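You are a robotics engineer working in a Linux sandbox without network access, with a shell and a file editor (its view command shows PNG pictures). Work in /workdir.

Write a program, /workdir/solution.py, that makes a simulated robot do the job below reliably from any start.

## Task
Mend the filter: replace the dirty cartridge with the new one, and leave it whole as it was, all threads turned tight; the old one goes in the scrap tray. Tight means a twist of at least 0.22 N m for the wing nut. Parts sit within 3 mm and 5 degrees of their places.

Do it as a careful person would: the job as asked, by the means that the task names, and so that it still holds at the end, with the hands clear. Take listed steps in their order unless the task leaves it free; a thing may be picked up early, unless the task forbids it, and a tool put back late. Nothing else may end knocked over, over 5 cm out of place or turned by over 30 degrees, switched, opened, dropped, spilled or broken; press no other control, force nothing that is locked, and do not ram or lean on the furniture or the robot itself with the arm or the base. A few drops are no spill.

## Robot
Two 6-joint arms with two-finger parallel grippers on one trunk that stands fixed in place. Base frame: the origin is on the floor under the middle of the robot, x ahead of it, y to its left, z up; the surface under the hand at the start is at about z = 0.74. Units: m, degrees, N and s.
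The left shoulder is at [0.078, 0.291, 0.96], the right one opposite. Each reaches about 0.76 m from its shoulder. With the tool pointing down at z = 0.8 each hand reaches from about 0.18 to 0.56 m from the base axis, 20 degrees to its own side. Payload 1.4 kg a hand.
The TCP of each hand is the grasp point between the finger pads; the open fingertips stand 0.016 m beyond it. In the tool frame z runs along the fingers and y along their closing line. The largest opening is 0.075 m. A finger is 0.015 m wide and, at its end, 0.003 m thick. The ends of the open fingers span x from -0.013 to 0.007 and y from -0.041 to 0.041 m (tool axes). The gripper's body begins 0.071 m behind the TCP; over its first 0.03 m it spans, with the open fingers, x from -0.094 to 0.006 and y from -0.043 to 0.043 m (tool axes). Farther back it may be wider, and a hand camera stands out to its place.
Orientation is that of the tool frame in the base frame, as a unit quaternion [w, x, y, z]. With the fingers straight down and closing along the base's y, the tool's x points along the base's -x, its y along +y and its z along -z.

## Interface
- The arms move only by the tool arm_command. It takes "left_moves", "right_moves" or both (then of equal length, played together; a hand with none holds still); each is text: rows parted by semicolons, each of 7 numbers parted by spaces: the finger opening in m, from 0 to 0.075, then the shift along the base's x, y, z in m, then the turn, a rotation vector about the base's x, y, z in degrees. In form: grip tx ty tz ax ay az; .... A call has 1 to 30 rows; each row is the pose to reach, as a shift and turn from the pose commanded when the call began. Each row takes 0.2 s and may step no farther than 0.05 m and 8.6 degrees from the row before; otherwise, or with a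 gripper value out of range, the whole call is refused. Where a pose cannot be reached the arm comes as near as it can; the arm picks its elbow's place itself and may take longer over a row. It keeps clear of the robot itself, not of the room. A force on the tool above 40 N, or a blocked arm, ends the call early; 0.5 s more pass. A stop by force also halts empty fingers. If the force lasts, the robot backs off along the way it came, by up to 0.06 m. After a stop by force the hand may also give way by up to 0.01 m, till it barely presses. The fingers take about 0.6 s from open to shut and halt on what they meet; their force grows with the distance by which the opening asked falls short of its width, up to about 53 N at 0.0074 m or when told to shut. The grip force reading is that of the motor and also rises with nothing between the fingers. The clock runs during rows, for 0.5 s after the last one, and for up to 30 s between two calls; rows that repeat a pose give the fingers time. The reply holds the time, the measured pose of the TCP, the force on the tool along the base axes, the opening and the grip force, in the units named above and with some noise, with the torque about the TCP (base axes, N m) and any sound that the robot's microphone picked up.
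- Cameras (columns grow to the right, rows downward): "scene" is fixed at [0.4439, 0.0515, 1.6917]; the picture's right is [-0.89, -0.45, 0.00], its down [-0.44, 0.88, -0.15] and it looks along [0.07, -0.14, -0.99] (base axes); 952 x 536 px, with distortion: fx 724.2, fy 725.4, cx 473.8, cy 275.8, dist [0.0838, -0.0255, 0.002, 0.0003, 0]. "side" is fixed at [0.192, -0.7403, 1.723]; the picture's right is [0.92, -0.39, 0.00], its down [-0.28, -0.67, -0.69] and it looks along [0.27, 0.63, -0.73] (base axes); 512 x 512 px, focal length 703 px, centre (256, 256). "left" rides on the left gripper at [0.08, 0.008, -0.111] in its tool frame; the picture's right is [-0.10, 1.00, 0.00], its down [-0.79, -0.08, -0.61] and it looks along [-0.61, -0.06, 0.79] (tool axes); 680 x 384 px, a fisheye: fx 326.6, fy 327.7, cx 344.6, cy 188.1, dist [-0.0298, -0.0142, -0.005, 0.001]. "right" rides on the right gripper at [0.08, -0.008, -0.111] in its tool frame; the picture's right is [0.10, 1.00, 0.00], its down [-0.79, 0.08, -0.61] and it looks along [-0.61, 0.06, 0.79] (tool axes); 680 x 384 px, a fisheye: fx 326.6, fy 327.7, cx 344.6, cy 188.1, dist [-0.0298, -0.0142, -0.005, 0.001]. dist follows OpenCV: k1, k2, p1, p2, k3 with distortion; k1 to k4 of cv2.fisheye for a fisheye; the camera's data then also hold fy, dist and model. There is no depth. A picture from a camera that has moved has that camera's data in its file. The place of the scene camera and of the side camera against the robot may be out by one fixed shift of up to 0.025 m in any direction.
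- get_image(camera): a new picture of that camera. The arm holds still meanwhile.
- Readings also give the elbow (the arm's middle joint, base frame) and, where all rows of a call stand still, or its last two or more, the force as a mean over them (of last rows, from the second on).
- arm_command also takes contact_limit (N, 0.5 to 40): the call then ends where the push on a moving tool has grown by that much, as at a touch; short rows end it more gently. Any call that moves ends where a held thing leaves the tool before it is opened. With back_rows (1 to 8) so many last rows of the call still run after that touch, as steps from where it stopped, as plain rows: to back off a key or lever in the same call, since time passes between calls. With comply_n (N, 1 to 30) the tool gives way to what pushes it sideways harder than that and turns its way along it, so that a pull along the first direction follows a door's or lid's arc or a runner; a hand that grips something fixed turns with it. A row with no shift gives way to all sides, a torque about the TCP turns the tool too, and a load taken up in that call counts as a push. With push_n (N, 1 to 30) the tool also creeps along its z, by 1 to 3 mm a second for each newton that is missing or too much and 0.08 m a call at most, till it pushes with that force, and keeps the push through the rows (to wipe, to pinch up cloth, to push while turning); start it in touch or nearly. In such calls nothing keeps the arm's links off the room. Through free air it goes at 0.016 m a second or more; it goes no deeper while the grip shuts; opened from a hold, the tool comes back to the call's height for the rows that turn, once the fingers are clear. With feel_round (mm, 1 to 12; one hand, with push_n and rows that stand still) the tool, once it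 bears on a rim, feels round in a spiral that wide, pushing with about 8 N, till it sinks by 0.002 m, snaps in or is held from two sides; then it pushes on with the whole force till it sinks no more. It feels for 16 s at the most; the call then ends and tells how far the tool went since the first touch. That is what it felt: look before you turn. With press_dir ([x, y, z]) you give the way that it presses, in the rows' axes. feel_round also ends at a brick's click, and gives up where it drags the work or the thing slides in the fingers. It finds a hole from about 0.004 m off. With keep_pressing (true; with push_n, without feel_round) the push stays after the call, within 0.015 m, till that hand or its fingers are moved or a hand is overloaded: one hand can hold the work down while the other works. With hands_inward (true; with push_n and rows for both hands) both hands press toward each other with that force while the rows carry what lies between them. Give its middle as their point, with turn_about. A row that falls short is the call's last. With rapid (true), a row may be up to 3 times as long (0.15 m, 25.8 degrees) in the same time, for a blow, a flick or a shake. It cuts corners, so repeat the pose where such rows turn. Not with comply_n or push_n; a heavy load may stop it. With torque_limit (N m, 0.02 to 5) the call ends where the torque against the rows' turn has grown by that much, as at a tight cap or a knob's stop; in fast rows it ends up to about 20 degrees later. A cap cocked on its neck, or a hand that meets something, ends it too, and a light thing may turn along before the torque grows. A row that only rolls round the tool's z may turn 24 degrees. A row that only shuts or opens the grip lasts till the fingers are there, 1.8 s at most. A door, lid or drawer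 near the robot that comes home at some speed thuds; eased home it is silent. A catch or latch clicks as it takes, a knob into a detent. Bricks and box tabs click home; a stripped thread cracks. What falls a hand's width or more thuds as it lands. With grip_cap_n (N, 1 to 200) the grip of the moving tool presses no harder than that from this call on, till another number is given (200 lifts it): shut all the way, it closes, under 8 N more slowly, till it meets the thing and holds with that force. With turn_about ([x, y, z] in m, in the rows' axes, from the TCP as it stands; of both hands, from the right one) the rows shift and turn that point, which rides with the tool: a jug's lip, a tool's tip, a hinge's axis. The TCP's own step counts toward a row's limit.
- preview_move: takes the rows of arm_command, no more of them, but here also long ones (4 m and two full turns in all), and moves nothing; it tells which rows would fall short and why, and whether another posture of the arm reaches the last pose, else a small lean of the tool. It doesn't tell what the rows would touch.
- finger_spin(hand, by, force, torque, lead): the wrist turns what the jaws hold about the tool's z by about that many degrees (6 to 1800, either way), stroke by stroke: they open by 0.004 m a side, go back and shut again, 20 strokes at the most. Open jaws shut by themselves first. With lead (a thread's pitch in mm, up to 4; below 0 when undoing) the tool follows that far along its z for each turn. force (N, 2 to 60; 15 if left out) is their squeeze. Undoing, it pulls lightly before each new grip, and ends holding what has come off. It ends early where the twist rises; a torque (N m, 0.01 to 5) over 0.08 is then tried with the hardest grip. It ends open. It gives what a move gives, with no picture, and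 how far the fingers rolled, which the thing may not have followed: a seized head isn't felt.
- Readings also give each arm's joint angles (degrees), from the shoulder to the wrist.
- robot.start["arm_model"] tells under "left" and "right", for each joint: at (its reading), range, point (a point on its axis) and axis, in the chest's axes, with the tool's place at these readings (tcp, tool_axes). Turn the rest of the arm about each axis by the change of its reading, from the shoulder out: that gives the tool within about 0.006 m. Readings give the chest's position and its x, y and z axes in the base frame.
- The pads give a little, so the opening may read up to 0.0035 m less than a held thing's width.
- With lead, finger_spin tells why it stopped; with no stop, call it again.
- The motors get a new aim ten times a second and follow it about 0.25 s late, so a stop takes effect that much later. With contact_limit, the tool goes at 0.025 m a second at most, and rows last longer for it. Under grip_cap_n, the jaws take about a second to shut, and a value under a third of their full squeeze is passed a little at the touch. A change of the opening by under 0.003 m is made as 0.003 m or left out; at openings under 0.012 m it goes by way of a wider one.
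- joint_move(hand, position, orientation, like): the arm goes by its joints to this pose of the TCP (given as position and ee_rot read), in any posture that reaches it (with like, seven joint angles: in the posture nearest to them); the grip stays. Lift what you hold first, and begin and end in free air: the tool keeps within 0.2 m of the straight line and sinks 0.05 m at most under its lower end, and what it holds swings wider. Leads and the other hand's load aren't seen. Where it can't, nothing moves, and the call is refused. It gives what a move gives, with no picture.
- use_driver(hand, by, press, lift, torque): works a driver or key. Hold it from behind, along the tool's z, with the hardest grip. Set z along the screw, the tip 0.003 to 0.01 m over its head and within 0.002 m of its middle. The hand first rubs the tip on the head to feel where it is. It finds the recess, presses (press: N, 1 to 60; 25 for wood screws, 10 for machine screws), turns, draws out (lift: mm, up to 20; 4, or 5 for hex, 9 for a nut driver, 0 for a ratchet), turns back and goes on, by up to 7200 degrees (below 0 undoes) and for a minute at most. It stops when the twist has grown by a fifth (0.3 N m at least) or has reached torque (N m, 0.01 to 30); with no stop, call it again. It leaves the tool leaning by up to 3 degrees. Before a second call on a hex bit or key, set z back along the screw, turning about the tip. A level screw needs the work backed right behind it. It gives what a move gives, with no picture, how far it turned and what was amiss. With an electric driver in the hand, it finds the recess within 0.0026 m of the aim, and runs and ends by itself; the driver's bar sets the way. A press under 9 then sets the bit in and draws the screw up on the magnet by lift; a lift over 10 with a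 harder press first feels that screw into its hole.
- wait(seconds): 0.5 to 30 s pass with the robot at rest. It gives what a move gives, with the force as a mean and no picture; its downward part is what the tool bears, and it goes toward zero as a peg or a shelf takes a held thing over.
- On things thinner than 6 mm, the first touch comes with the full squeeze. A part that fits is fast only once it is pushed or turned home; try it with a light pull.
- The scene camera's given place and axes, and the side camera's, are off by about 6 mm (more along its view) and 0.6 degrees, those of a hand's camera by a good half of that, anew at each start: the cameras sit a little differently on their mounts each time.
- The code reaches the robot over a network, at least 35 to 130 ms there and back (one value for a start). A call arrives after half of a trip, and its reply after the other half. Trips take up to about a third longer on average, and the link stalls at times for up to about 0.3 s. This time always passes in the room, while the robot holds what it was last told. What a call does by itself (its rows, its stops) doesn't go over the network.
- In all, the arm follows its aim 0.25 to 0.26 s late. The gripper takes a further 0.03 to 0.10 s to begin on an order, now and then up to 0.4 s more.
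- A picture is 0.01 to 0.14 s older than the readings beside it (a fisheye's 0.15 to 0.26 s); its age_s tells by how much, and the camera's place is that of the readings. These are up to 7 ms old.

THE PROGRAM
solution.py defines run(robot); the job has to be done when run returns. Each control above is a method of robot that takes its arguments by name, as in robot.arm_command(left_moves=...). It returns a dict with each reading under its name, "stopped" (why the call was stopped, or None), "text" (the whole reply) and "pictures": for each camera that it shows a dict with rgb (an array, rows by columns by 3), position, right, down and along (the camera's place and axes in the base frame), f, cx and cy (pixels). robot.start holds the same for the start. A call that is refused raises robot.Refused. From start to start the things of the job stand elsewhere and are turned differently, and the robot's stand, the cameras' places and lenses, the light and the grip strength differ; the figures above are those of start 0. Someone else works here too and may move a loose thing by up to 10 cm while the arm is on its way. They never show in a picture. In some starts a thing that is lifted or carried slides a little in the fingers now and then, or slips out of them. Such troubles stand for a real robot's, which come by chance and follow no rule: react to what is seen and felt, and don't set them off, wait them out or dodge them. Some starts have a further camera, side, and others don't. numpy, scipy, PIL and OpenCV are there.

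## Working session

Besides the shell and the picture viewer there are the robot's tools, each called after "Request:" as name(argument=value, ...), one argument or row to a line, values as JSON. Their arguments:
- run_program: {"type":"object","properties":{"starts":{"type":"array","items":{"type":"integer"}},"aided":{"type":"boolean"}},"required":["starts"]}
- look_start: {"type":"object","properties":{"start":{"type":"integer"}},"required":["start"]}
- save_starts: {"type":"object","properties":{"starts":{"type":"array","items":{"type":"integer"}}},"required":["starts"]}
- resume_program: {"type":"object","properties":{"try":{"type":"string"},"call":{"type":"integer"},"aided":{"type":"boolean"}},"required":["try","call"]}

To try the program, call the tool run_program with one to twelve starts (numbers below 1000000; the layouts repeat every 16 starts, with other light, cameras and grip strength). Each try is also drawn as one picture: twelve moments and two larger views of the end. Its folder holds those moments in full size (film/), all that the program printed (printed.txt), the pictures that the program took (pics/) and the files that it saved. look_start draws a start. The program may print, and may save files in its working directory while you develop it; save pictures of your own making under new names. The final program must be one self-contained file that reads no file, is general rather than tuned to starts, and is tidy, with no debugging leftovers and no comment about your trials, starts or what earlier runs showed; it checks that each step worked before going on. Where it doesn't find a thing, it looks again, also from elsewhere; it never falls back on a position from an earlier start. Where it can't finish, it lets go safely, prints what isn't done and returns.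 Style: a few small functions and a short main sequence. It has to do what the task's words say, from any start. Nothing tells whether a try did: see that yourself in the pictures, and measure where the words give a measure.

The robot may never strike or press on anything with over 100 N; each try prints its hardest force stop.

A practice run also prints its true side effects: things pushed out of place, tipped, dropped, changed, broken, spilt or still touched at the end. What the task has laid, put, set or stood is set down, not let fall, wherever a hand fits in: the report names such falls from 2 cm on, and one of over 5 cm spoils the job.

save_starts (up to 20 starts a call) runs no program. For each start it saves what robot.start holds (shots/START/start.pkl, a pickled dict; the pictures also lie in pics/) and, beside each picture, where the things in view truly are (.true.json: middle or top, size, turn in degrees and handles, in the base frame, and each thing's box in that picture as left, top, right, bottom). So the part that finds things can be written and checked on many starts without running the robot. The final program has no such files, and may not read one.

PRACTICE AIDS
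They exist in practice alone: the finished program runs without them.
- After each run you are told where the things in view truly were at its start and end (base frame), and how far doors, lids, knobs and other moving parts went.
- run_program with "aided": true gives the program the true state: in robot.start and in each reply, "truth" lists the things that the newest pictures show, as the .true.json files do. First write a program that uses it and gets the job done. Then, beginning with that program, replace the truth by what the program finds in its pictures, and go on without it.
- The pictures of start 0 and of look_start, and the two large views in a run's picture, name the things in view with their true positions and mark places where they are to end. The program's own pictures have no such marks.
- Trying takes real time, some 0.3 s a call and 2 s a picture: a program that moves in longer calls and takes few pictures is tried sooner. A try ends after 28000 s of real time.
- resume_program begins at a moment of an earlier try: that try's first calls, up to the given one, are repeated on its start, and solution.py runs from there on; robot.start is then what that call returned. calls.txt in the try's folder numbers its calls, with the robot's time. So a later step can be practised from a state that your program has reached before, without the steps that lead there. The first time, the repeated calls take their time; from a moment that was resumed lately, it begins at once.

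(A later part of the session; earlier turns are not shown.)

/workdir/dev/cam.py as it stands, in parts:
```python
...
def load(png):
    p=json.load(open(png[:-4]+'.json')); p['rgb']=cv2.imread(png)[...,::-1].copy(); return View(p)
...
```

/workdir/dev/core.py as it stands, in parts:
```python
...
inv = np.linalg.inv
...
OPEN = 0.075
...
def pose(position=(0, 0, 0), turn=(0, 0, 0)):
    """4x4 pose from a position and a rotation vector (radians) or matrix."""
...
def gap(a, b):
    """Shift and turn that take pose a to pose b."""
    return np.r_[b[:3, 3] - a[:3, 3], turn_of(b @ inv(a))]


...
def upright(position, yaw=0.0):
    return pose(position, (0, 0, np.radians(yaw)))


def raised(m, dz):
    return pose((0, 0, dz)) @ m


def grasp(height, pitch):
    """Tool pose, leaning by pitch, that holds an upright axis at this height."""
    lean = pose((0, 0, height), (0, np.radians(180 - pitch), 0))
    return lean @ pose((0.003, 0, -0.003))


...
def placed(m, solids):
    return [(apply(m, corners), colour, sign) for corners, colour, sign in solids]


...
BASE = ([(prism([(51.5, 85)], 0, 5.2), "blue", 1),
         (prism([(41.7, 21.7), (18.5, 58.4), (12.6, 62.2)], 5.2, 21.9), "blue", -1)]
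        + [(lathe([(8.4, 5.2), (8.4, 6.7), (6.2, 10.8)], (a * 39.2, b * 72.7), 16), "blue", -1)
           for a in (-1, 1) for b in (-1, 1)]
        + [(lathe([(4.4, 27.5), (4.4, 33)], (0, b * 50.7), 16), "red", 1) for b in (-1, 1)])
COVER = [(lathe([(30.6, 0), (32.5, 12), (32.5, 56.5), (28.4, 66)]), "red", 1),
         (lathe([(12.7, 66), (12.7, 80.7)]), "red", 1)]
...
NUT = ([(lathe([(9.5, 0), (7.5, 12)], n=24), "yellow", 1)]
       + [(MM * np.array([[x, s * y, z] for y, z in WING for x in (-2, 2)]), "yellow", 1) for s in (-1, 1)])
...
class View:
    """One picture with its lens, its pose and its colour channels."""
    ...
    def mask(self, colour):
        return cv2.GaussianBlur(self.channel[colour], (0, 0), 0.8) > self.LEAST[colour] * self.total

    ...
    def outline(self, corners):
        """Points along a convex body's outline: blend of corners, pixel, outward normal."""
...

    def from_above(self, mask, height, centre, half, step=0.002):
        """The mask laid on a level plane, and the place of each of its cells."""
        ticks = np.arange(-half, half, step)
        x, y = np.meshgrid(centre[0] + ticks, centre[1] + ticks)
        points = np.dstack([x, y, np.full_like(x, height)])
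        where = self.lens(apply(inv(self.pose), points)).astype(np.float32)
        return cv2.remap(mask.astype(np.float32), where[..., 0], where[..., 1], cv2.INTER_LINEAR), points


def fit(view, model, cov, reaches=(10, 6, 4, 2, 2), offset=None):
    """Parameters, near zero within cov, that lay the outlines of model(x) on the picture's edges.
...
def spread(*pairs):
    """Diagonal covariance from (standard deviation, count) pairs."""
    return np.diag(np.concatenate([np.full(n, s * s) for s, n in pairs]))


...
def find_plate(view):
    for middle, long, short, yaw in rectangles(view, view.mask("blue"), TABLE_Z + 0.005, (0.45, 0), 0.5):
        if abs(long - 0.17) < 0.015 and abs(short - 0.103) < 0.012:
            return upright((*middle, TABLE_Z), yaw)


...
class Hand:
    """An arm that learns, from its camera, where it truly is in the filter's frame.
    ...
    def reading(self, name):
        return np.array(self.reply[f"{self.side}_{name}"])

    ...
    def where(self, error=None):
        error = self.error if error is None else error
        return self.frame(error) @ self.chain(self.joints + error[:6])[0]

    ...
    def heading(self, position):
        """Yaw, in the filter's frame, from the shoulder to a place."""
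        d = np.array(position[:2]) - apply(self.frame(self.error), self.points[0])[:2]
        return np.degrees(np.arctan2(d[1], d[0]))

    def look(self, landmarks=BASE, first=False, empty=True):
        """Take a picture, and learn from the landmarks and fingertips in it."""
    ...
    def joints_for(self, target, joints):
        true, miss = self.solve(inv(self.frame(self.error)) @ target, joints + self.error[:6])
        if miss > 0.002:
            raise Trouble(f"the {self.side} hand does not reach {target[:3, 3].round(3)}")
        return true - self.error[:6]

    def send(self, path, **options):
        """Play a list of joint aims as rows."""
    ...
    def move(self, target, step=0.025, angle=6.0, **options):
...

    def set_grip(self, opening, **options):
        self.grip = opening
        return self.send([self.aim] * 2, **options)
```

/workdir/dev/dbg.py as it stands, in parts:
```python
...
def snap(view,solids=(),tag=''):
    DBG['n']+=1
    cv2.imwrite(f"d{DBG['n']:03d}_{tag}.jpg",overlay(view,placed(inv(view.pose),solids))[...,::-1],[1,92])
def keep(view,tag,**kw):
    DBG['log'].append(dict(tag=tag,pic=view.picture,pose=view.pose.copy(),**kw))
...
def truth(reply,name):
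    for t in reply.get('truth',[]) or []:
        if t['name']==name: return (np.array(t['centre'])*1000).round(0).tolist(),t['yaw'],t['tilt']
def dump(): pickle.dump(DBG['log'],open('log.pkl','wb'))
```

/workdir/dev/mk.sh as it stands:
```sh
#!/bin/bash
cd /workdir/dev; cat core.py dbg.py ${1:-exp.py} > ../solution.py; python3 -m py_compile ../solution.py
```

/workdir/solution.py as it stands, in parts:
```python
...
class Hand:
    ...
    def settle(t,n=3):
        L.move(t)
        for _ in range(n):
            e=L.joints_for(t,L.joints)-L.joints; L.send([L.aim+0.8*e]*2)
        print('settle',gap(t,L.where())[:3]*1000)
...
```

View /tmp/a.png

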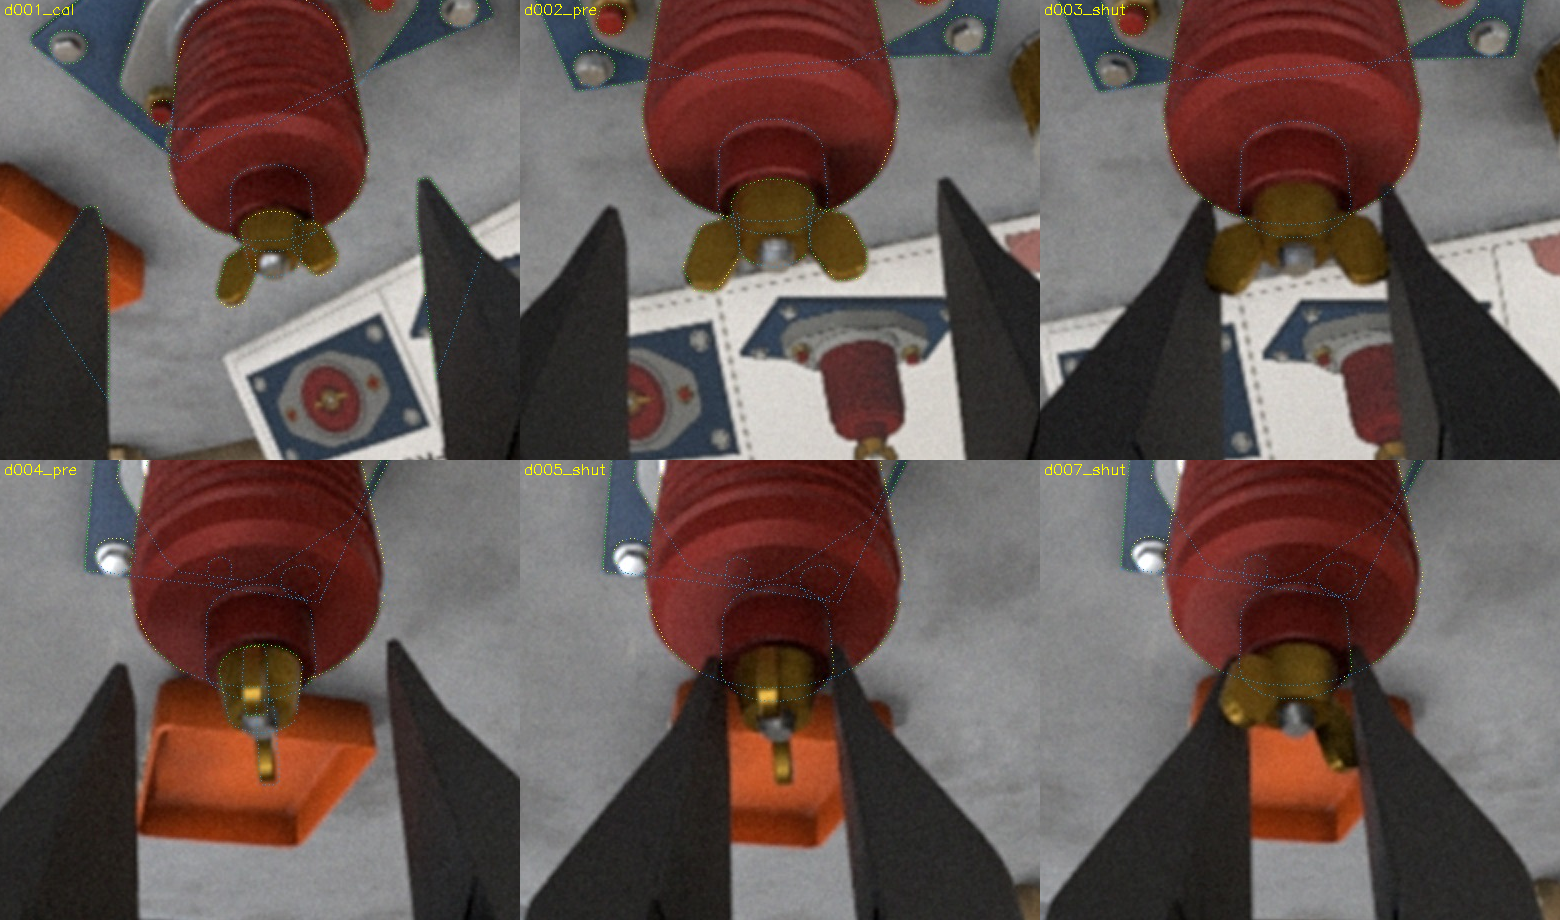

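```bash
cd /workdir/dev; python3 - <<'E'
s=open('core.py').read()
s=s.replace('''    def from_above(self''','''    def overlap(self, solids):
        """Pixels of the solids (camera frame) that have their colour, less those that have not."""
        score = 0
        for colour in {colour for _, colour, _ in solids}:
            area = np.zeros(self.total.shape, np.uint8)
            for corners in [corners for corners, other, _ in solids if other == colour]:
                cv2.fillPoly(area, [np.round(self.outline(corners)[1]).astype(np.int32)], 1)
            score += np.sum(self.mask(colour)[area > 0] * 2 - 1)
        return score

    def from_above(self''')
s=s.replace('''    def set_grip(''','''    def settle(self, target, within=0.0008, tries=6):
        """Move, then make up for what friction and sag leave."""
        self.move(target)
        for _ in range(tries):
            miss = gap(self.where(), target)
            if np.linalg.norm(miss[:3]) < within and np.linalg.norm(miss[3:]) < 0.012:
                break
            self.send([self.aim + 0.7 * (self.joints_for(target, self.joints) - self.joints)] * 2)

    def set_grip(''')
open('core.py','w').write(s)
E
cat > exp.py <<'E'
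def run(robot):
    try: main(robot)
    finally: dump()
def tell(h): return f"open {h.reading('opening')*1000:.1f} F{h.reading('wrist_force')} T{h.reading('torque')} {h.reply['stopped']} "+str([l for l in h.reply['text'].split('\n') if not l.startswith(('left','right','chest','clock'))])
def nut_on_stud(view,z):
    cam=inv(view.pose)
    yaw=max(range(0,180,10),key=lambda a:view.overlap(placed(cam@upright((0,0,z),a),NUT)))
    at=lambda x:upright((x[0],x[1],z+x[2]),yaw+np.degrees(x[3]))
    x,_,n=fit(view,lambda x:placed(cam@at(x),NUT),spread((.0005,2),(.003,1),(.1,1)),(5,3,2,2))
    return yaw+np.degrees(x[3]),z+x[2],x[:2],n
def main(robot):
    L,R=Hand(robot,'left'),Hand(robot,'right')
    site=find_plate(View(robot.start['pictures']['scene']))
    L.site=R.site=site
    y0=L.heading((0,0))
    marks=BASE+placed(pose((0,0,0.03)),COVER)
    def stand(yaw,back,h,pitch): return upright((0,0,0),yaw)@pose((-back,0,0))@grasp(h,pitch)
    for k,(dy,back,h,p) in enumerate([(0,.10,.19,15),(0,.08,.15,22),(-40,.05,.17,15),(45,.05,.17,15),(0,.04,.15,22)]):
        L.move(stand(y0+dy,back,h,p)); v=L.look(marks,first=k==0)
    z=0.111
    for k in range(16):
        yaw,z,xy,n=nut_on_stud(v,z)
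        y=(yaw-(y0-70))%90+y0-70
        if y>y0-10: y=y0-10
        tip=abs((y-yaw+90)%180-90)<45
        h=z+(0.0165 if tip else 0.020)
        G=lambda yy,dz=0: upright((0,0,dz),yy)@grasp(h,22)
        print(k,'nut',round(yaw,1),round(z*1000,1),xy*1000,round(n),'tip',tip,'y',round(y))
        L.move(G(y)); L.settle(G(y)); 
        L.set_grip(0,grip_cap_n=30); print('  grip',tell(L))
        end=min(y+90,y0+55)
        L.move(G(end),angle=6); print('  turn',tell(L))
        v=L.look(marks,empty=False); snap(v,marks,'shut')
        p0=L.where(); L.move(raised(p0,0.006)); print('  pull',gap(p0,L.where())[:3]*1000,tell(L))
        r=robot.get_image(camera='left'); t=truth(r,'wing nut'); print('  ',t,truth(r,'finned filter cover'))
        if t[0][2]>875: break
        L.move(p0)
        L.set_grip(0.07); L.move(G(y0,0.003)); v=L.look(marks)
E
./mk.sh
```

```text
(no output)
```

Request:
run_program(
  starts=[0],
  aided=true,
)

```text
start 0: the program ran to its end; ended at 327 s after 230 calls; force stops 0; side effects: none; picture: runs/006_start0/film.png
truly, at the start (base frame, m): new cartridge middle [0.562, 0.168, 0.762], turned -121.0 degrees; finned filter cover middle [0.5, 0.05, 0.81], turned -90.0 degrees; wing nut middle [0.5, 0.05, 0.861], turned -90.0 degrees; scrap top [0.55, -0.18, 0.744], turned -90.0 degrees; front sprocket middle [0.28, 0.17, 0.748], turned -78.0 degrees; smallest silver gear middle [0.34, 0.29, 0.749], turned -94.0 degrees; scrap tray middle [0.55, -0.18, 0.756], turned -90.0 degrees
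truly, at the end (base frame, m): new cartridge middle [0.562, 0.168, 0.762], turned -121.0 degrees; finned filter cover middle [0.5, 0.05, 0.81], turned -90.0 degrees; wing nut middle [0.5, 0.05, 0.865], turned 95.0 degrees; scrap top [0.55, -0.18, 0.744], turned -90.0 degrees; scrap tray middle [0.55, -0.18, 0.756], turned -90.0 degrees; front sprocket middle [0.28, 0.17, 0.748], turned -78.0 degrees; leaflet middle [0.798, 0.068, 0.873], turned -76.0 degrees; smallest silver gear middle [0.34, 0.29, 0.749], turned -94.0 degrees
turn open 38.9 F[-3.1  2.4 -0.9] T[-0.07 -0.05 -0.07] None []
  pull [ 0.08  0.11 -0.23] open 38.9 F[-3.8  2.3 -2.6] T[-0.09  0.04 -0.03] None []
   ([500.0, 50.0, 863.0], -88.0, 0) ([500.0, 50.0, 810.0], -90.0, 0)
9 nut 3.5 113.0 [0.14 0.23] 75 tip False y -86
  grip open 17.8 F[-0.6  0.8  0.3] T[0.02 0.02 0.01] None []
  turn open 17.8 F[-8.5  6.4 -3.4] T[-0.15 -0.06 -0.17] None []
  pull [ 0.4  -0.07  0.01] open 17.8 F[ 0.5  0.6 -3.7] T[-0.09 -0.01 -0.05] None []
   ([500.0, 50.0, 864.0], 1.0, 0) ([500.0, 50.0, 810.0], -90.0, 0)
10 nut 89.9 113.0 [0.17 0.19] 77 tip True y -90
  grip open 38.5 F[-0.1  0.   0.2] T[0.06 0.05 0.04] None []
  turn open 38.5 F[ 4.  -2.5  0.4] T[-0.17  0.01 -0.13] None []
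  pull [-0.    0.1  -0.16] open 38.5 F[-3.6  3.7 -4.4] T[-0.14 -0.09 -0.07] None []
   ([500.0, 50.0, 864.0], 90.0, 0) ([500.0, 50.0, 810.0], -90.0, 0)
11 nut 1.7 113.6 [0.15 0.26] 84 tip False y -88
  grip open 17.8 F[ 8.6 -4.1  2.6] T[0.03 0.07 0.04] None []
  turn open 15.5 F[-5.6  4.3 -0.6] T[-0.05 -0.04 -0.09] None []
  pull [-0.19 -0.07  0.44] open 15.2 F[-2.1  1.4 -3.7] T[-0.07 -0.09 -0.03] None []
   ([500.0, 50.0, 864.0], 160.0, 0) ([500.0, 50.0, 810.0], -90.0, 0)
12 nut 70.7 113.8 [0.16 0.21] 62 tip False y -39
  grip open 15.5 F[-1.1  0.5  0.3] T[ 0.02  0.02 -0.02] None []
  turn open 15.5 F[ 3.8 -1.9  0.1] T[ 0.   -0.04 -0.06] None []
  pull [0.42 0.81 0.33] open 15.2 F[-3.7  3.4 -3.6] T[-0.02 -0.07 -0.03] None []
   ([500.0, 50.0, 865.0], -133.0, 0) ([500.0, 50.0, 810.0], -90.0, 0)
13 nut 136.5 114.3 [0.15 0.26] 88 tip True y -43
  grip open 38.9 F[-0.1 -0.5 -0.1] T[-0.03 -0.03 -0.01] None []
  turn open 38.9 F[ 5.8 -4.4 -0.1] T[-0.02  0.07  0.  ] None []
  pull [ 0.42  0.09 -0.53] open 38.9 F[ 0.2 -0.6 -2.4] T[-0.14 -0.07 -0.04] None []
   ([500.0, 50.0, 865.0], -63.0, 0) ([500.0, 50.0, 810.0], -90.0, 0)
14 nut 28.0 114.4 [0.26 0.19] 76 tip False y -62
  grip open 17.0 F[ 1.8 -1.1  0.1] T[0.04 0.1  0.02] None []
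  turn open 14.8 F[-3.7  2.2  0.2] T[-0.12 -0.04 -0.07] None []
  pull [-0.81 -0.75  3.11] open 13.3 F[-1.7  2.  -2.5] T[-0.1   0.02 -0.01] None []
   ([500.0, 50.0, 865.0], 4.0, 0) ([500.0, 50.0, 810.0], -90.0, 0)
15 nut 93.5 114.6 [0.13 0.18] 80 tip True y -86
  grip open 38.9 F[10.2 -5.7  2. ] T[ 0.1   0.09 -0.06] None []
  turn open 38.9 F[-2.4  3.6 -2.4] T[-0.24 -0.03 -0.1 ] None []
  pull [ 0.06  0.09 -0.27] open 38.9 F[-3.3  1.8 -3.7] T[-0.09  0.01 -0.08] None []
   ([500.0, 50.0, 865.0], 95.0, 0) ([500.0, 50.0, 810.0], -90.0, 0)
```

```bash
cd /workdir/dev; cat >> dbg.py <<'E'
class Proxy:
    def __init__(s,robot,n=0): s.r=robot; s.start=robot.start; s.Refused=robot.Refused; s.n=n; s.truth={}
    def __getattr__(s,name):
        def call(**kw):
            s.n+=1; r=getattr(s.r,name)(**kw)
            for t in r.get('truth',[]) or []: s.truth[t['name']]=t
            extra=[l for l in r['text'].split('\n') if not l.startswith(('left','right','chest','clock','taken','truth'))]
            if extra or r.get('stopped'): print('     #',s.n,name,r.get('stopped'),extra)
            return r
        return call
    def t(s,name):
        t=s.truth.get(name)
        return t and (name,(np.array(t['centre'])*1000).round(0).tolist(),t['yaw'],t['tilt'])
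def checkpoint(name,L,R,**extra):
    print('CHECKPOINT',name,'call',L.robot.n)
    pickle.dump((L.robot.n,[{k:v for k,v in h.__dict__.items() if k not in('robot',)} for h in (L,R)],extra),open(f'ck_{name}.pkl','wb'))
def restore(robot,path):
    n,ds,extra=pickle.load(open(path,'rb')); robot.n=n; hs=[]
    for d in ds:
        h=Hand.__new__(Hand); h.__dict__.update(d); h.robot=robot; hs.append(h)
    return hs[0],hs[1],extra
def tell(h): return f"open {h.reading('opening')*1000:.1f} F{h.reading('wrist_force')} T{h.reading('torque')}"
def run(robot):
    try: main(Proxy(robot))
    finally: dump()
E
cat > exp.py <<'E'
def nut_on_stud(view,z):
    cam=inv(view.pose)
    yaw=max(range(0,180,10),key=lambda a:view.overlap(placed(cam@upright((0,0,z),a),NUT)))
    at=lambda x:upright((x[0],x[1],z+x[2]),yaw+np.degrees(x[3]))
    x,_,n=fit(view,lambda x:placed(cam@at(x),NUT),spread((.0005,2),(.003,1),(.1,1)),(5,3,2,2))
    return yaw+np.degrees(x[3]),z+x[2],x[:2],n
def main(robot):
    L,R=Hand(robot,'left'),Hand(robot,'right')
    site=find_plate(View(robot.start['pictures']['scene']))
    L.site=R.site=site
    y0=L.heading((0,0))
    marks=BASE+placed(pose((0,0,0.03)),COVER)
    def stand(yaw,back,h,pitch): return upright((0,0,0),yaw)@pose((-back,0,0))@grasp(h,pitch)
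    for k,(dy,back,h,p) in enumerate([(0,.10,.19,15),(0,.08,.15,22),(-40,.05,.17,15),(45,.05,.17,15),(0,.04,.15,22)]):
        L.move(stand(y0+dy,back,h,p)); v=L.look(marks,first=k==0)
    z=0.111; total=0
    for k in range(70):
        yaw,z,xy,n=nut_on_stud(v,z)
        y=(yaw-(y0-70))%90+y0-70
        if y>y0-10: y=y0-10
        tip=abs((y-yaw+90)%180-90)<45
        h=z+(0.0165 if tip else 0.020)
        G=lambda yy,dz=0: upright((0,0,dz),yy)@grasp(h,22)
        print(k,'nut',round(yaw,1),round(z*1000,1),xy*1000,round(n),'tip',tip,'y',round(y),robot.t('wing nut'))
        if k%8==0: checkpoint(f'n{k}',L,R,z=z)
        L.settle(G(y),within=0.0015,tries=2); 
        L.set_grip(0,grip_cap_n=30); o=L.reading('opening')
        end=min(y+90,y0+55)
        L.move(G(end),angle=8); 
        p0=L.where(); L.move(raised(p0,0.006)); rise=gap(p0,L.where())[2]; print('  grip',o,'pull',round(rise*1000,1),tell(L))
        if rise>0.002 and tip:
            v=L.look(marks,empty=False); snap(v,marks,'pull'); print(robot.t('wing nut'))
            if robot.t('wing nut')[1][2]>740+z*1000+12: break
        L.move(p0)
        L.set_grip(0.06); L.move(G(y,0.002),angle=8); v=L.look(marks)
    checkpoint('off',L,R,z=z)
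E
./mk.sh
```

```text
(no output)
```

Request:
run_program(
  starts=[0],
  aided=true,
)

```text
start 0: the program ran to its end; ended at 433 s after 261 calls; force stops 0; side effects: of nut is still touched; picture: runs/007_start0/film.png
truly, at the start (base frame, m): new cartridge middle [0.562, 0.168, 0.762], turned -121.0 degrees; finned filter cover middle [0.5, 0.05, 0.81], turned -90.0 degrees; wing nut middle [0.5, 0.05, 0.861], turned -90.0 degrees; scrap top [0.55, -0.18, 0.744], turned -90.0 degrees; front sprocket middle [0.28, 0.17, 0.748], turned -78.0 degrees; smallest silver gear middle [0.34, 0.29, 0.749], turned -94.0 degrees; scrap tray middle [0.55, -0.18, 0.756], turned -90.0 degrees
truly, at the end (base frame, m): new cartridge middle [0.562, 0.168, 0.762], turned -121.0 degrees; finned filter cover middle [0.5, 0.05, 0.81], turned -90.0 degrees; wing nut middle [0.5, 0.05, 0.874], turned 93.0 degrees; scrap top [0.55, -0.18, 0.744], turned -90.0 degrees; scrap tray middle [0.55, -0.18, 0.756], turned -90.0 degrees; front sprocket middle [0.28, 0.17, 0.748], turned -78.0 degrees; leaflet middle [0.798, 0.068, 0.873], turned -76.0 degrees; smallest silver gear middle [0.34, 0.29, 0.749], turned -94.0 degrees
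 pull 2.8 open 15.9 F[-3.7  1.8 -2.8] T[-0.05 -0.04 -0.05]
14 nut 83.8 115.0 [-0.15  0.18] 71 tip True y -96 ('wing nut', [500.0, 50.0, 865.0], -6.0, 0)
  grip 0.0389 pull 0.4 open 38.9 F[-1.5  0.2 -2.5] T[-0.04 -0.02  0.02]
15 nut 171.6 114.9 [-0.13  0.02] 59 tip False y -98 ('wing nut', [500.0, 50.0, 865.0], 84.0, 0)
  grip 0.0166 pull 3.0 open 15.2 F[-2.3  1.4 -2. ] T[-0.07 -0.08 -0.03]
16 nut 82.6 115.6 [-0.17  0.08] 68 tip True y -97 ('wing nut', [500.0, 50.0, 866.0], 174.0, 0)
CHECKPOINT n16 call 156
  grip 0.0389 pull 0.6 open 38.9 F[ 2.9 -1.  -3.1] T[-0.06  0.06 -0.09]
17 nut 170.7 115.8 [-0.3   0.06] 62 tip True y -39 ('wing nut', [500.0, 50.0, 866.0], -97.0, 0)
  grip 0.0166 pull 0.5 open 16.6 F[-2.7  2.4 -1.9] T[-0.04 -0.03 -0.03]
18 nut 91.4 116.1 [ 0.12 -0.04] 87 tip True y -89 ('wing nut', [500.0, 50.0, 866.0], 2.0, 0)
  grip 0.0389 pull 0.4 open 38.9 F[ 0.6  0.9 -3.3] T[-0.03  0.04 -0.07]
19 nut 1.2 116.5 [-0.28 -0.02] 57 tip False y -89 ('wing nut', [500.0, 50.0, 867.0], 91.0, 0)
  grip 0.017 pull 3.2 open 13.7 F[1.5 0.4 0.4] T[0.01 0.06 0.  ]
20 nut 71.7 116.8 [-0.16  0.  ] 52 tip False y -39 ('wing nut', [500.0, 50.0, 867.0], 163.0, 0)
  grip 0.0159 pull 3.2 open 14.8 F[-4.5  2.6 -4. ] T[-0.09 -0.05 -0.03]
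21 nut 138.4 117.1 [ 0.17 -0.07] 80 tip True y -42 ('wing nut', [500.0, 50.0, 867.0], -132.0, 0)
  grip 0.0389 pull 0.5 open 38.9 F[-3.9  3.4 -2.4] T[-0.15 -0.15 -0.05]
22 nut 26.4 117.0 [0.14 0.03] 71 tip False y -64 ('wing nut', [500.0, 50.0, 867.0], -65.0, 0)
  grip 0.017 pull 1.0 open 14.8 F[-2.2  1.9 -3.2] T[ 0.01 -0.06 -0.05]
23 nut 93.6 117.4 [-0.03 -0.04] 47 tip True y -86 ('wing nut', [500.0, 50.0, 868.0], 4.0, 0)
  grip 0.0389 pull 0.8 open 38.9 F[-5.9  5.  -5.1] T[-0.07 -0.02 -0.03]
24 nut 0.2 117.8 [-0.14 -0.01] 50 tip False y -90 ('wing nut', [500.0, 50.0, 868.0], 94.0, 0)
CHECKPOINT n24 call 228
  grip 0.0166 pull 2.4 open 15.5 F[-0.2  0.5 -1. ] T[ 0.02  0.04 -0.03]
25 nut 93.6 118.2 [-0.07 -0.02] 69 tip True y -86 ('wing nut', [500.0, 50.0, 868.0], -176.0, 0)
  grip 0.0389 pull 0.5 open 38.9 F[-2.5  3.2 -3.7] T[-0.07 -0.04 -0.04]
26 nut 1.1 118.3 [-0.07  0.01] 46 tip False y -89 ('wing nut', [500.0, 50.0, 868.0], -87.0, 0)
  grip 0.017 pull 3.3 open 17.0 F[-1.4  1.3 -0.9] T[-0.01 -0.01 -0.02]
27 nut 92.6 118.2 [-0.2   0.08] 68 tip True y -87 ('wing nut', [500.0, 50.0, 869.0], 3.0, 0)
  grip 0.0389 pull 5.4 open 38.9 F[-3.6  1.8 -0.9] T[-0.02 -0.01 -0.01]
('wing nut', [500.0, 50.0, 874.0], 93.0, 0)
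CHECKPOINT off call 261
```

```bash
cd /workdir/dev
cat > exp.py <<'E'
def main(robot):
    L,R,ex=restore(robot,'/workdir/runs/007_start0/ck_off.pkl')
    marks=BASE+placed(pose((0,0,0.03)),COVER)
    def stand(p,yaw,back,h,pitch): return upright(p,yaw)@pose((-back,0,0))@grasp(h,pitch)
    O=(0,0,0); y0=L.heading(O)
    L.move(raised(L.where(),0.025),step=0.005); v=L.look(marks,empty=False); snap(v,marks,'nutup'); keep(v,'nutup',tool=L.where()); print(robot.t('wing nut'))
    A=(-0.115,0.03,0); ya=L.heading(A)
    L.move(stand(A,ya,0,0.16,22)); L.settle(stand(A,ya,0,0.03,22))
    for h in (0.022,0.018,0.015,0.012,0.009):
        L.move(stand(A,ya,0,h,22)); print(h,gap(L.where(),stand(A,ya,0,h,22))[:3]*1000,tell(L))
    L.send([L.joints]*2); L.set_grip(0.06); L.move(stand(A,ya,0.02,0.06,22)); v=L.look(marks); snap(v,marks,'nutdown'); keep(v,'nutdown'); print(robot.t('wing nut'))
    L.set_grip(OPEN); L.move(stand(A,ya,0.0,0.16,22)); L.move(stand(O,y0,0.05,0.15,28)); v=L.look(marks); keep(v,'nonut'); snap(v,marks,'nonut')
    L.settle(stand(O,y0,0,0.125,28)); v=L.look(marks); L.settle(stand(O,y0,0,0.105,28)); L.settle(stand(O,y0,0,0.083,28))
    L.set_grip(0,grip_cap_n=40); print('cover',tell(L)); v=L.look(marks,empty=False); snap(v,marks,'covergrip')
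    for h in (0.10,0.13,0.16,0.195):
        L.settle(stand(O,y0,0,h,28),within=0.002,tries=1); print(h,gap(L.where(),stand(O,y0,0,h,28))[:3]*1000,tell(L))
        v=L.look(BASE,empty=False); keep(v,'coverup',tool=L.where()); snap(v,BASE,'coverup'); print(robot.t('finned filter cover'))
    B=(-0.21,-0.08,0); yb=L.heading(B)
    L.move(stand(B,yb,0,0.195,28)); L.settle(stand(B,yb,0,0.065,28))
    for h in (0.056,0.052,0.048,0.045):
        L.move(stand(B,yb,0,h,28)); print(h,gap(L.where(),stand(B,yb,0,h,28))[:3]*1000,tell(L))
    L.send([L.joints]*2); L.set_grip(OPEN); L.move(stand(B,yb,0,0.12,28)); L.move(stand(B,yb,0.04,0.16,22)); v=L.look(BASE); keep(v,'coverdown'); snap(v,BASE,'coverdown'); print(robot.t('finned filter cover'))
    for dy,back,h,p in [(0,.07,.16,22),(0,0.05,0.12,22),(0,0.04,0.10,35),(30,0.04,0.15,10)]:
        L.move(stand(O,y0+dy,back,h,p)); v=L.look(BASE); keep(v,'inside'); snap(v,BASE,'inside')
    print(robot.truth)
    checkpoint('open',L,R)
E
./mk.sh
```

```text
(no output)
```

Request:
resume_program(
  try="runs/007_start0",
  call=261,
  aided=true,
)

```text
start 0: the program crashed; ended at 485 s after 51 calls; force stops 0; side effects: of cover is still touched; picture: runs/008_start0/film.png
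truly, at the start (base frame, m): new cartridge middle [0.562, 0.168, 0.762], turned -121.0 degrees; finned filter cover middle [0.5, 0.05, 0.81], turned -90.0 degrees; wing nut middle [0.5, 0.05, 0.861], turned -90.0 degrees; scrap top [0.55, -0.18, 0.744], turned -90.0 degrees; front sprocket middle [0.28, 0.17, 0.748], turned -78.0 degrees; smallest silver gear middle [0.34, 0.29, 0.749], turned -94.0 degrees; scrap tray middle [0.55, -0.18, 0.756], turned -90.0 degrees
truly, at the end (base frame, m): new cartridge middle [0.562, 0.168, 0.762], turned -121.0 degrees; filter spring middle [0.5, 0.05, 0.823], turned -90.0 degrees; finned filter cover middle [0.399, 0.017, 0.918], turned -102.0 degrees; wing nut middle [0.39, 0.081, 0.75], turned 57.0 degrees; dirty cartridge middle [0.499, 0.05, 0.792], turned -90.0 degrees; scrap top [0.55, -0.18, 0.744], turned -90.0 degrees; front sprocket middle [0.28, 0.17, 0.748], turned -78.0 degrees; scrap tray middle [0.55, -0.18, 0.756], turned -90.0 degrees; smallest silver gear middle [0.34, 0.29, 0.749], turned -94.0 degrees; leaflet middle [0.798, 0.068, 0.873], turned -76.0 degrees
('wing nut', [498.0, 51.0, 894.0], 93.0, 0)
0.022 [ 0.23 -0.05 -2.35] open 38.9 F[-0.4  0.6  0.4] T[0.05 0.   0.02]
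0.018 [-0.22 -0.06 -3.14] open 38.9 F[ 0.5 -0.4  0.3] T[ 0.08 -0.01  0.05]
0.015 [-0.38 -0.08 -3.37] open 38.9 F[-0.7  0.1  1.8] T[0.01 0.06 0.05]
0.012 [-0.2   0.3  -6.07] open 38.9 F[-0.5  1.1  5. ] T[0.03 0.08 0.01]
0.009 [-0.46 -0.28 -8.68] open 38.9 F[-2.2  1.3  5.7] T[ 0.06  0.18 -0.01]
('wing nut', [390.0, 81.0, 750.0], 57.0, 0)
cover open 64.4 F[-0.4 -0.2  0. ] T[0.08 0.03 0.01]
0.1 [0.23 0.22 2.67] open 64.4 F[ 0.1 -0.3 -2.8] T[-0.08 -0.02 -0.03]
('finned filter cover', [499.0, 50.0, 826.0], -90.0, 0)
0.13 [ 2.97 -1.24  4.31] open 64.4 F[ 0.3 -0.7 -2.5] T[-0.01 -0.06  0.01]
('finned filter cover', [495.0, 51.0, 855.0], -90.0, 2)
0.16 [ 2.17 -1.64  2.54] open 64.4 F[ 0.7 -0.4 -1.9] T[-0.03  0.03 -0.02]
('finned filter cover', [496.0, 51.0, 887.0], -90.0, 1)
0.195 [ 1.22 -0.57  2.8 ] open 64.4 F[ 4.8 -2.8 -0.2] T[ 0.    0.03 -0.02]
('finned filter cover', [497.0, 50.0, 921.0], -90.0, 1)
Traceback (most recent call last):
  File "solution.py", line 434, in run
    try: main(Proxy(robot))
         ~~~~^^^^^^^^^^^^^^
  File "solution.py", line 454, in main
    L.move(stand(B,yb,0,0.195,28)); L.settle(stand(B,yb,0,0.065,28))
                                    ~~~~~~~~^^^^^^^^^^^^^^^^^^^^^^^^
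  File "solution.py", line 376, in settle
    self.move(target)
    ~~~~~~~~~^^^^^^^^
  File "solution.py", line 370, in move
    stopped = self.send(path[i:i + 29] + path[i:i + 29][-1:], **options)
  File "solution.py", line 360, in send
    self.note(self.robot.arm_command(**{f"{self.side}_moves": text}, **options))
              ~~~~~~~~~~~~~~~~~~~~~~^^^^^^^^^^^^^^^^^^^^^^^^^^^^^^^^^^^^^^^^^^^
  File "solution.py", line 415, in call
    s.n+=1; r=getattr(s.r,name)(**kw)
              ~~~~~~~~~~~~~~~~~^^^^^^
Refused: row 1 steps farther than a row can; nothing moved
```

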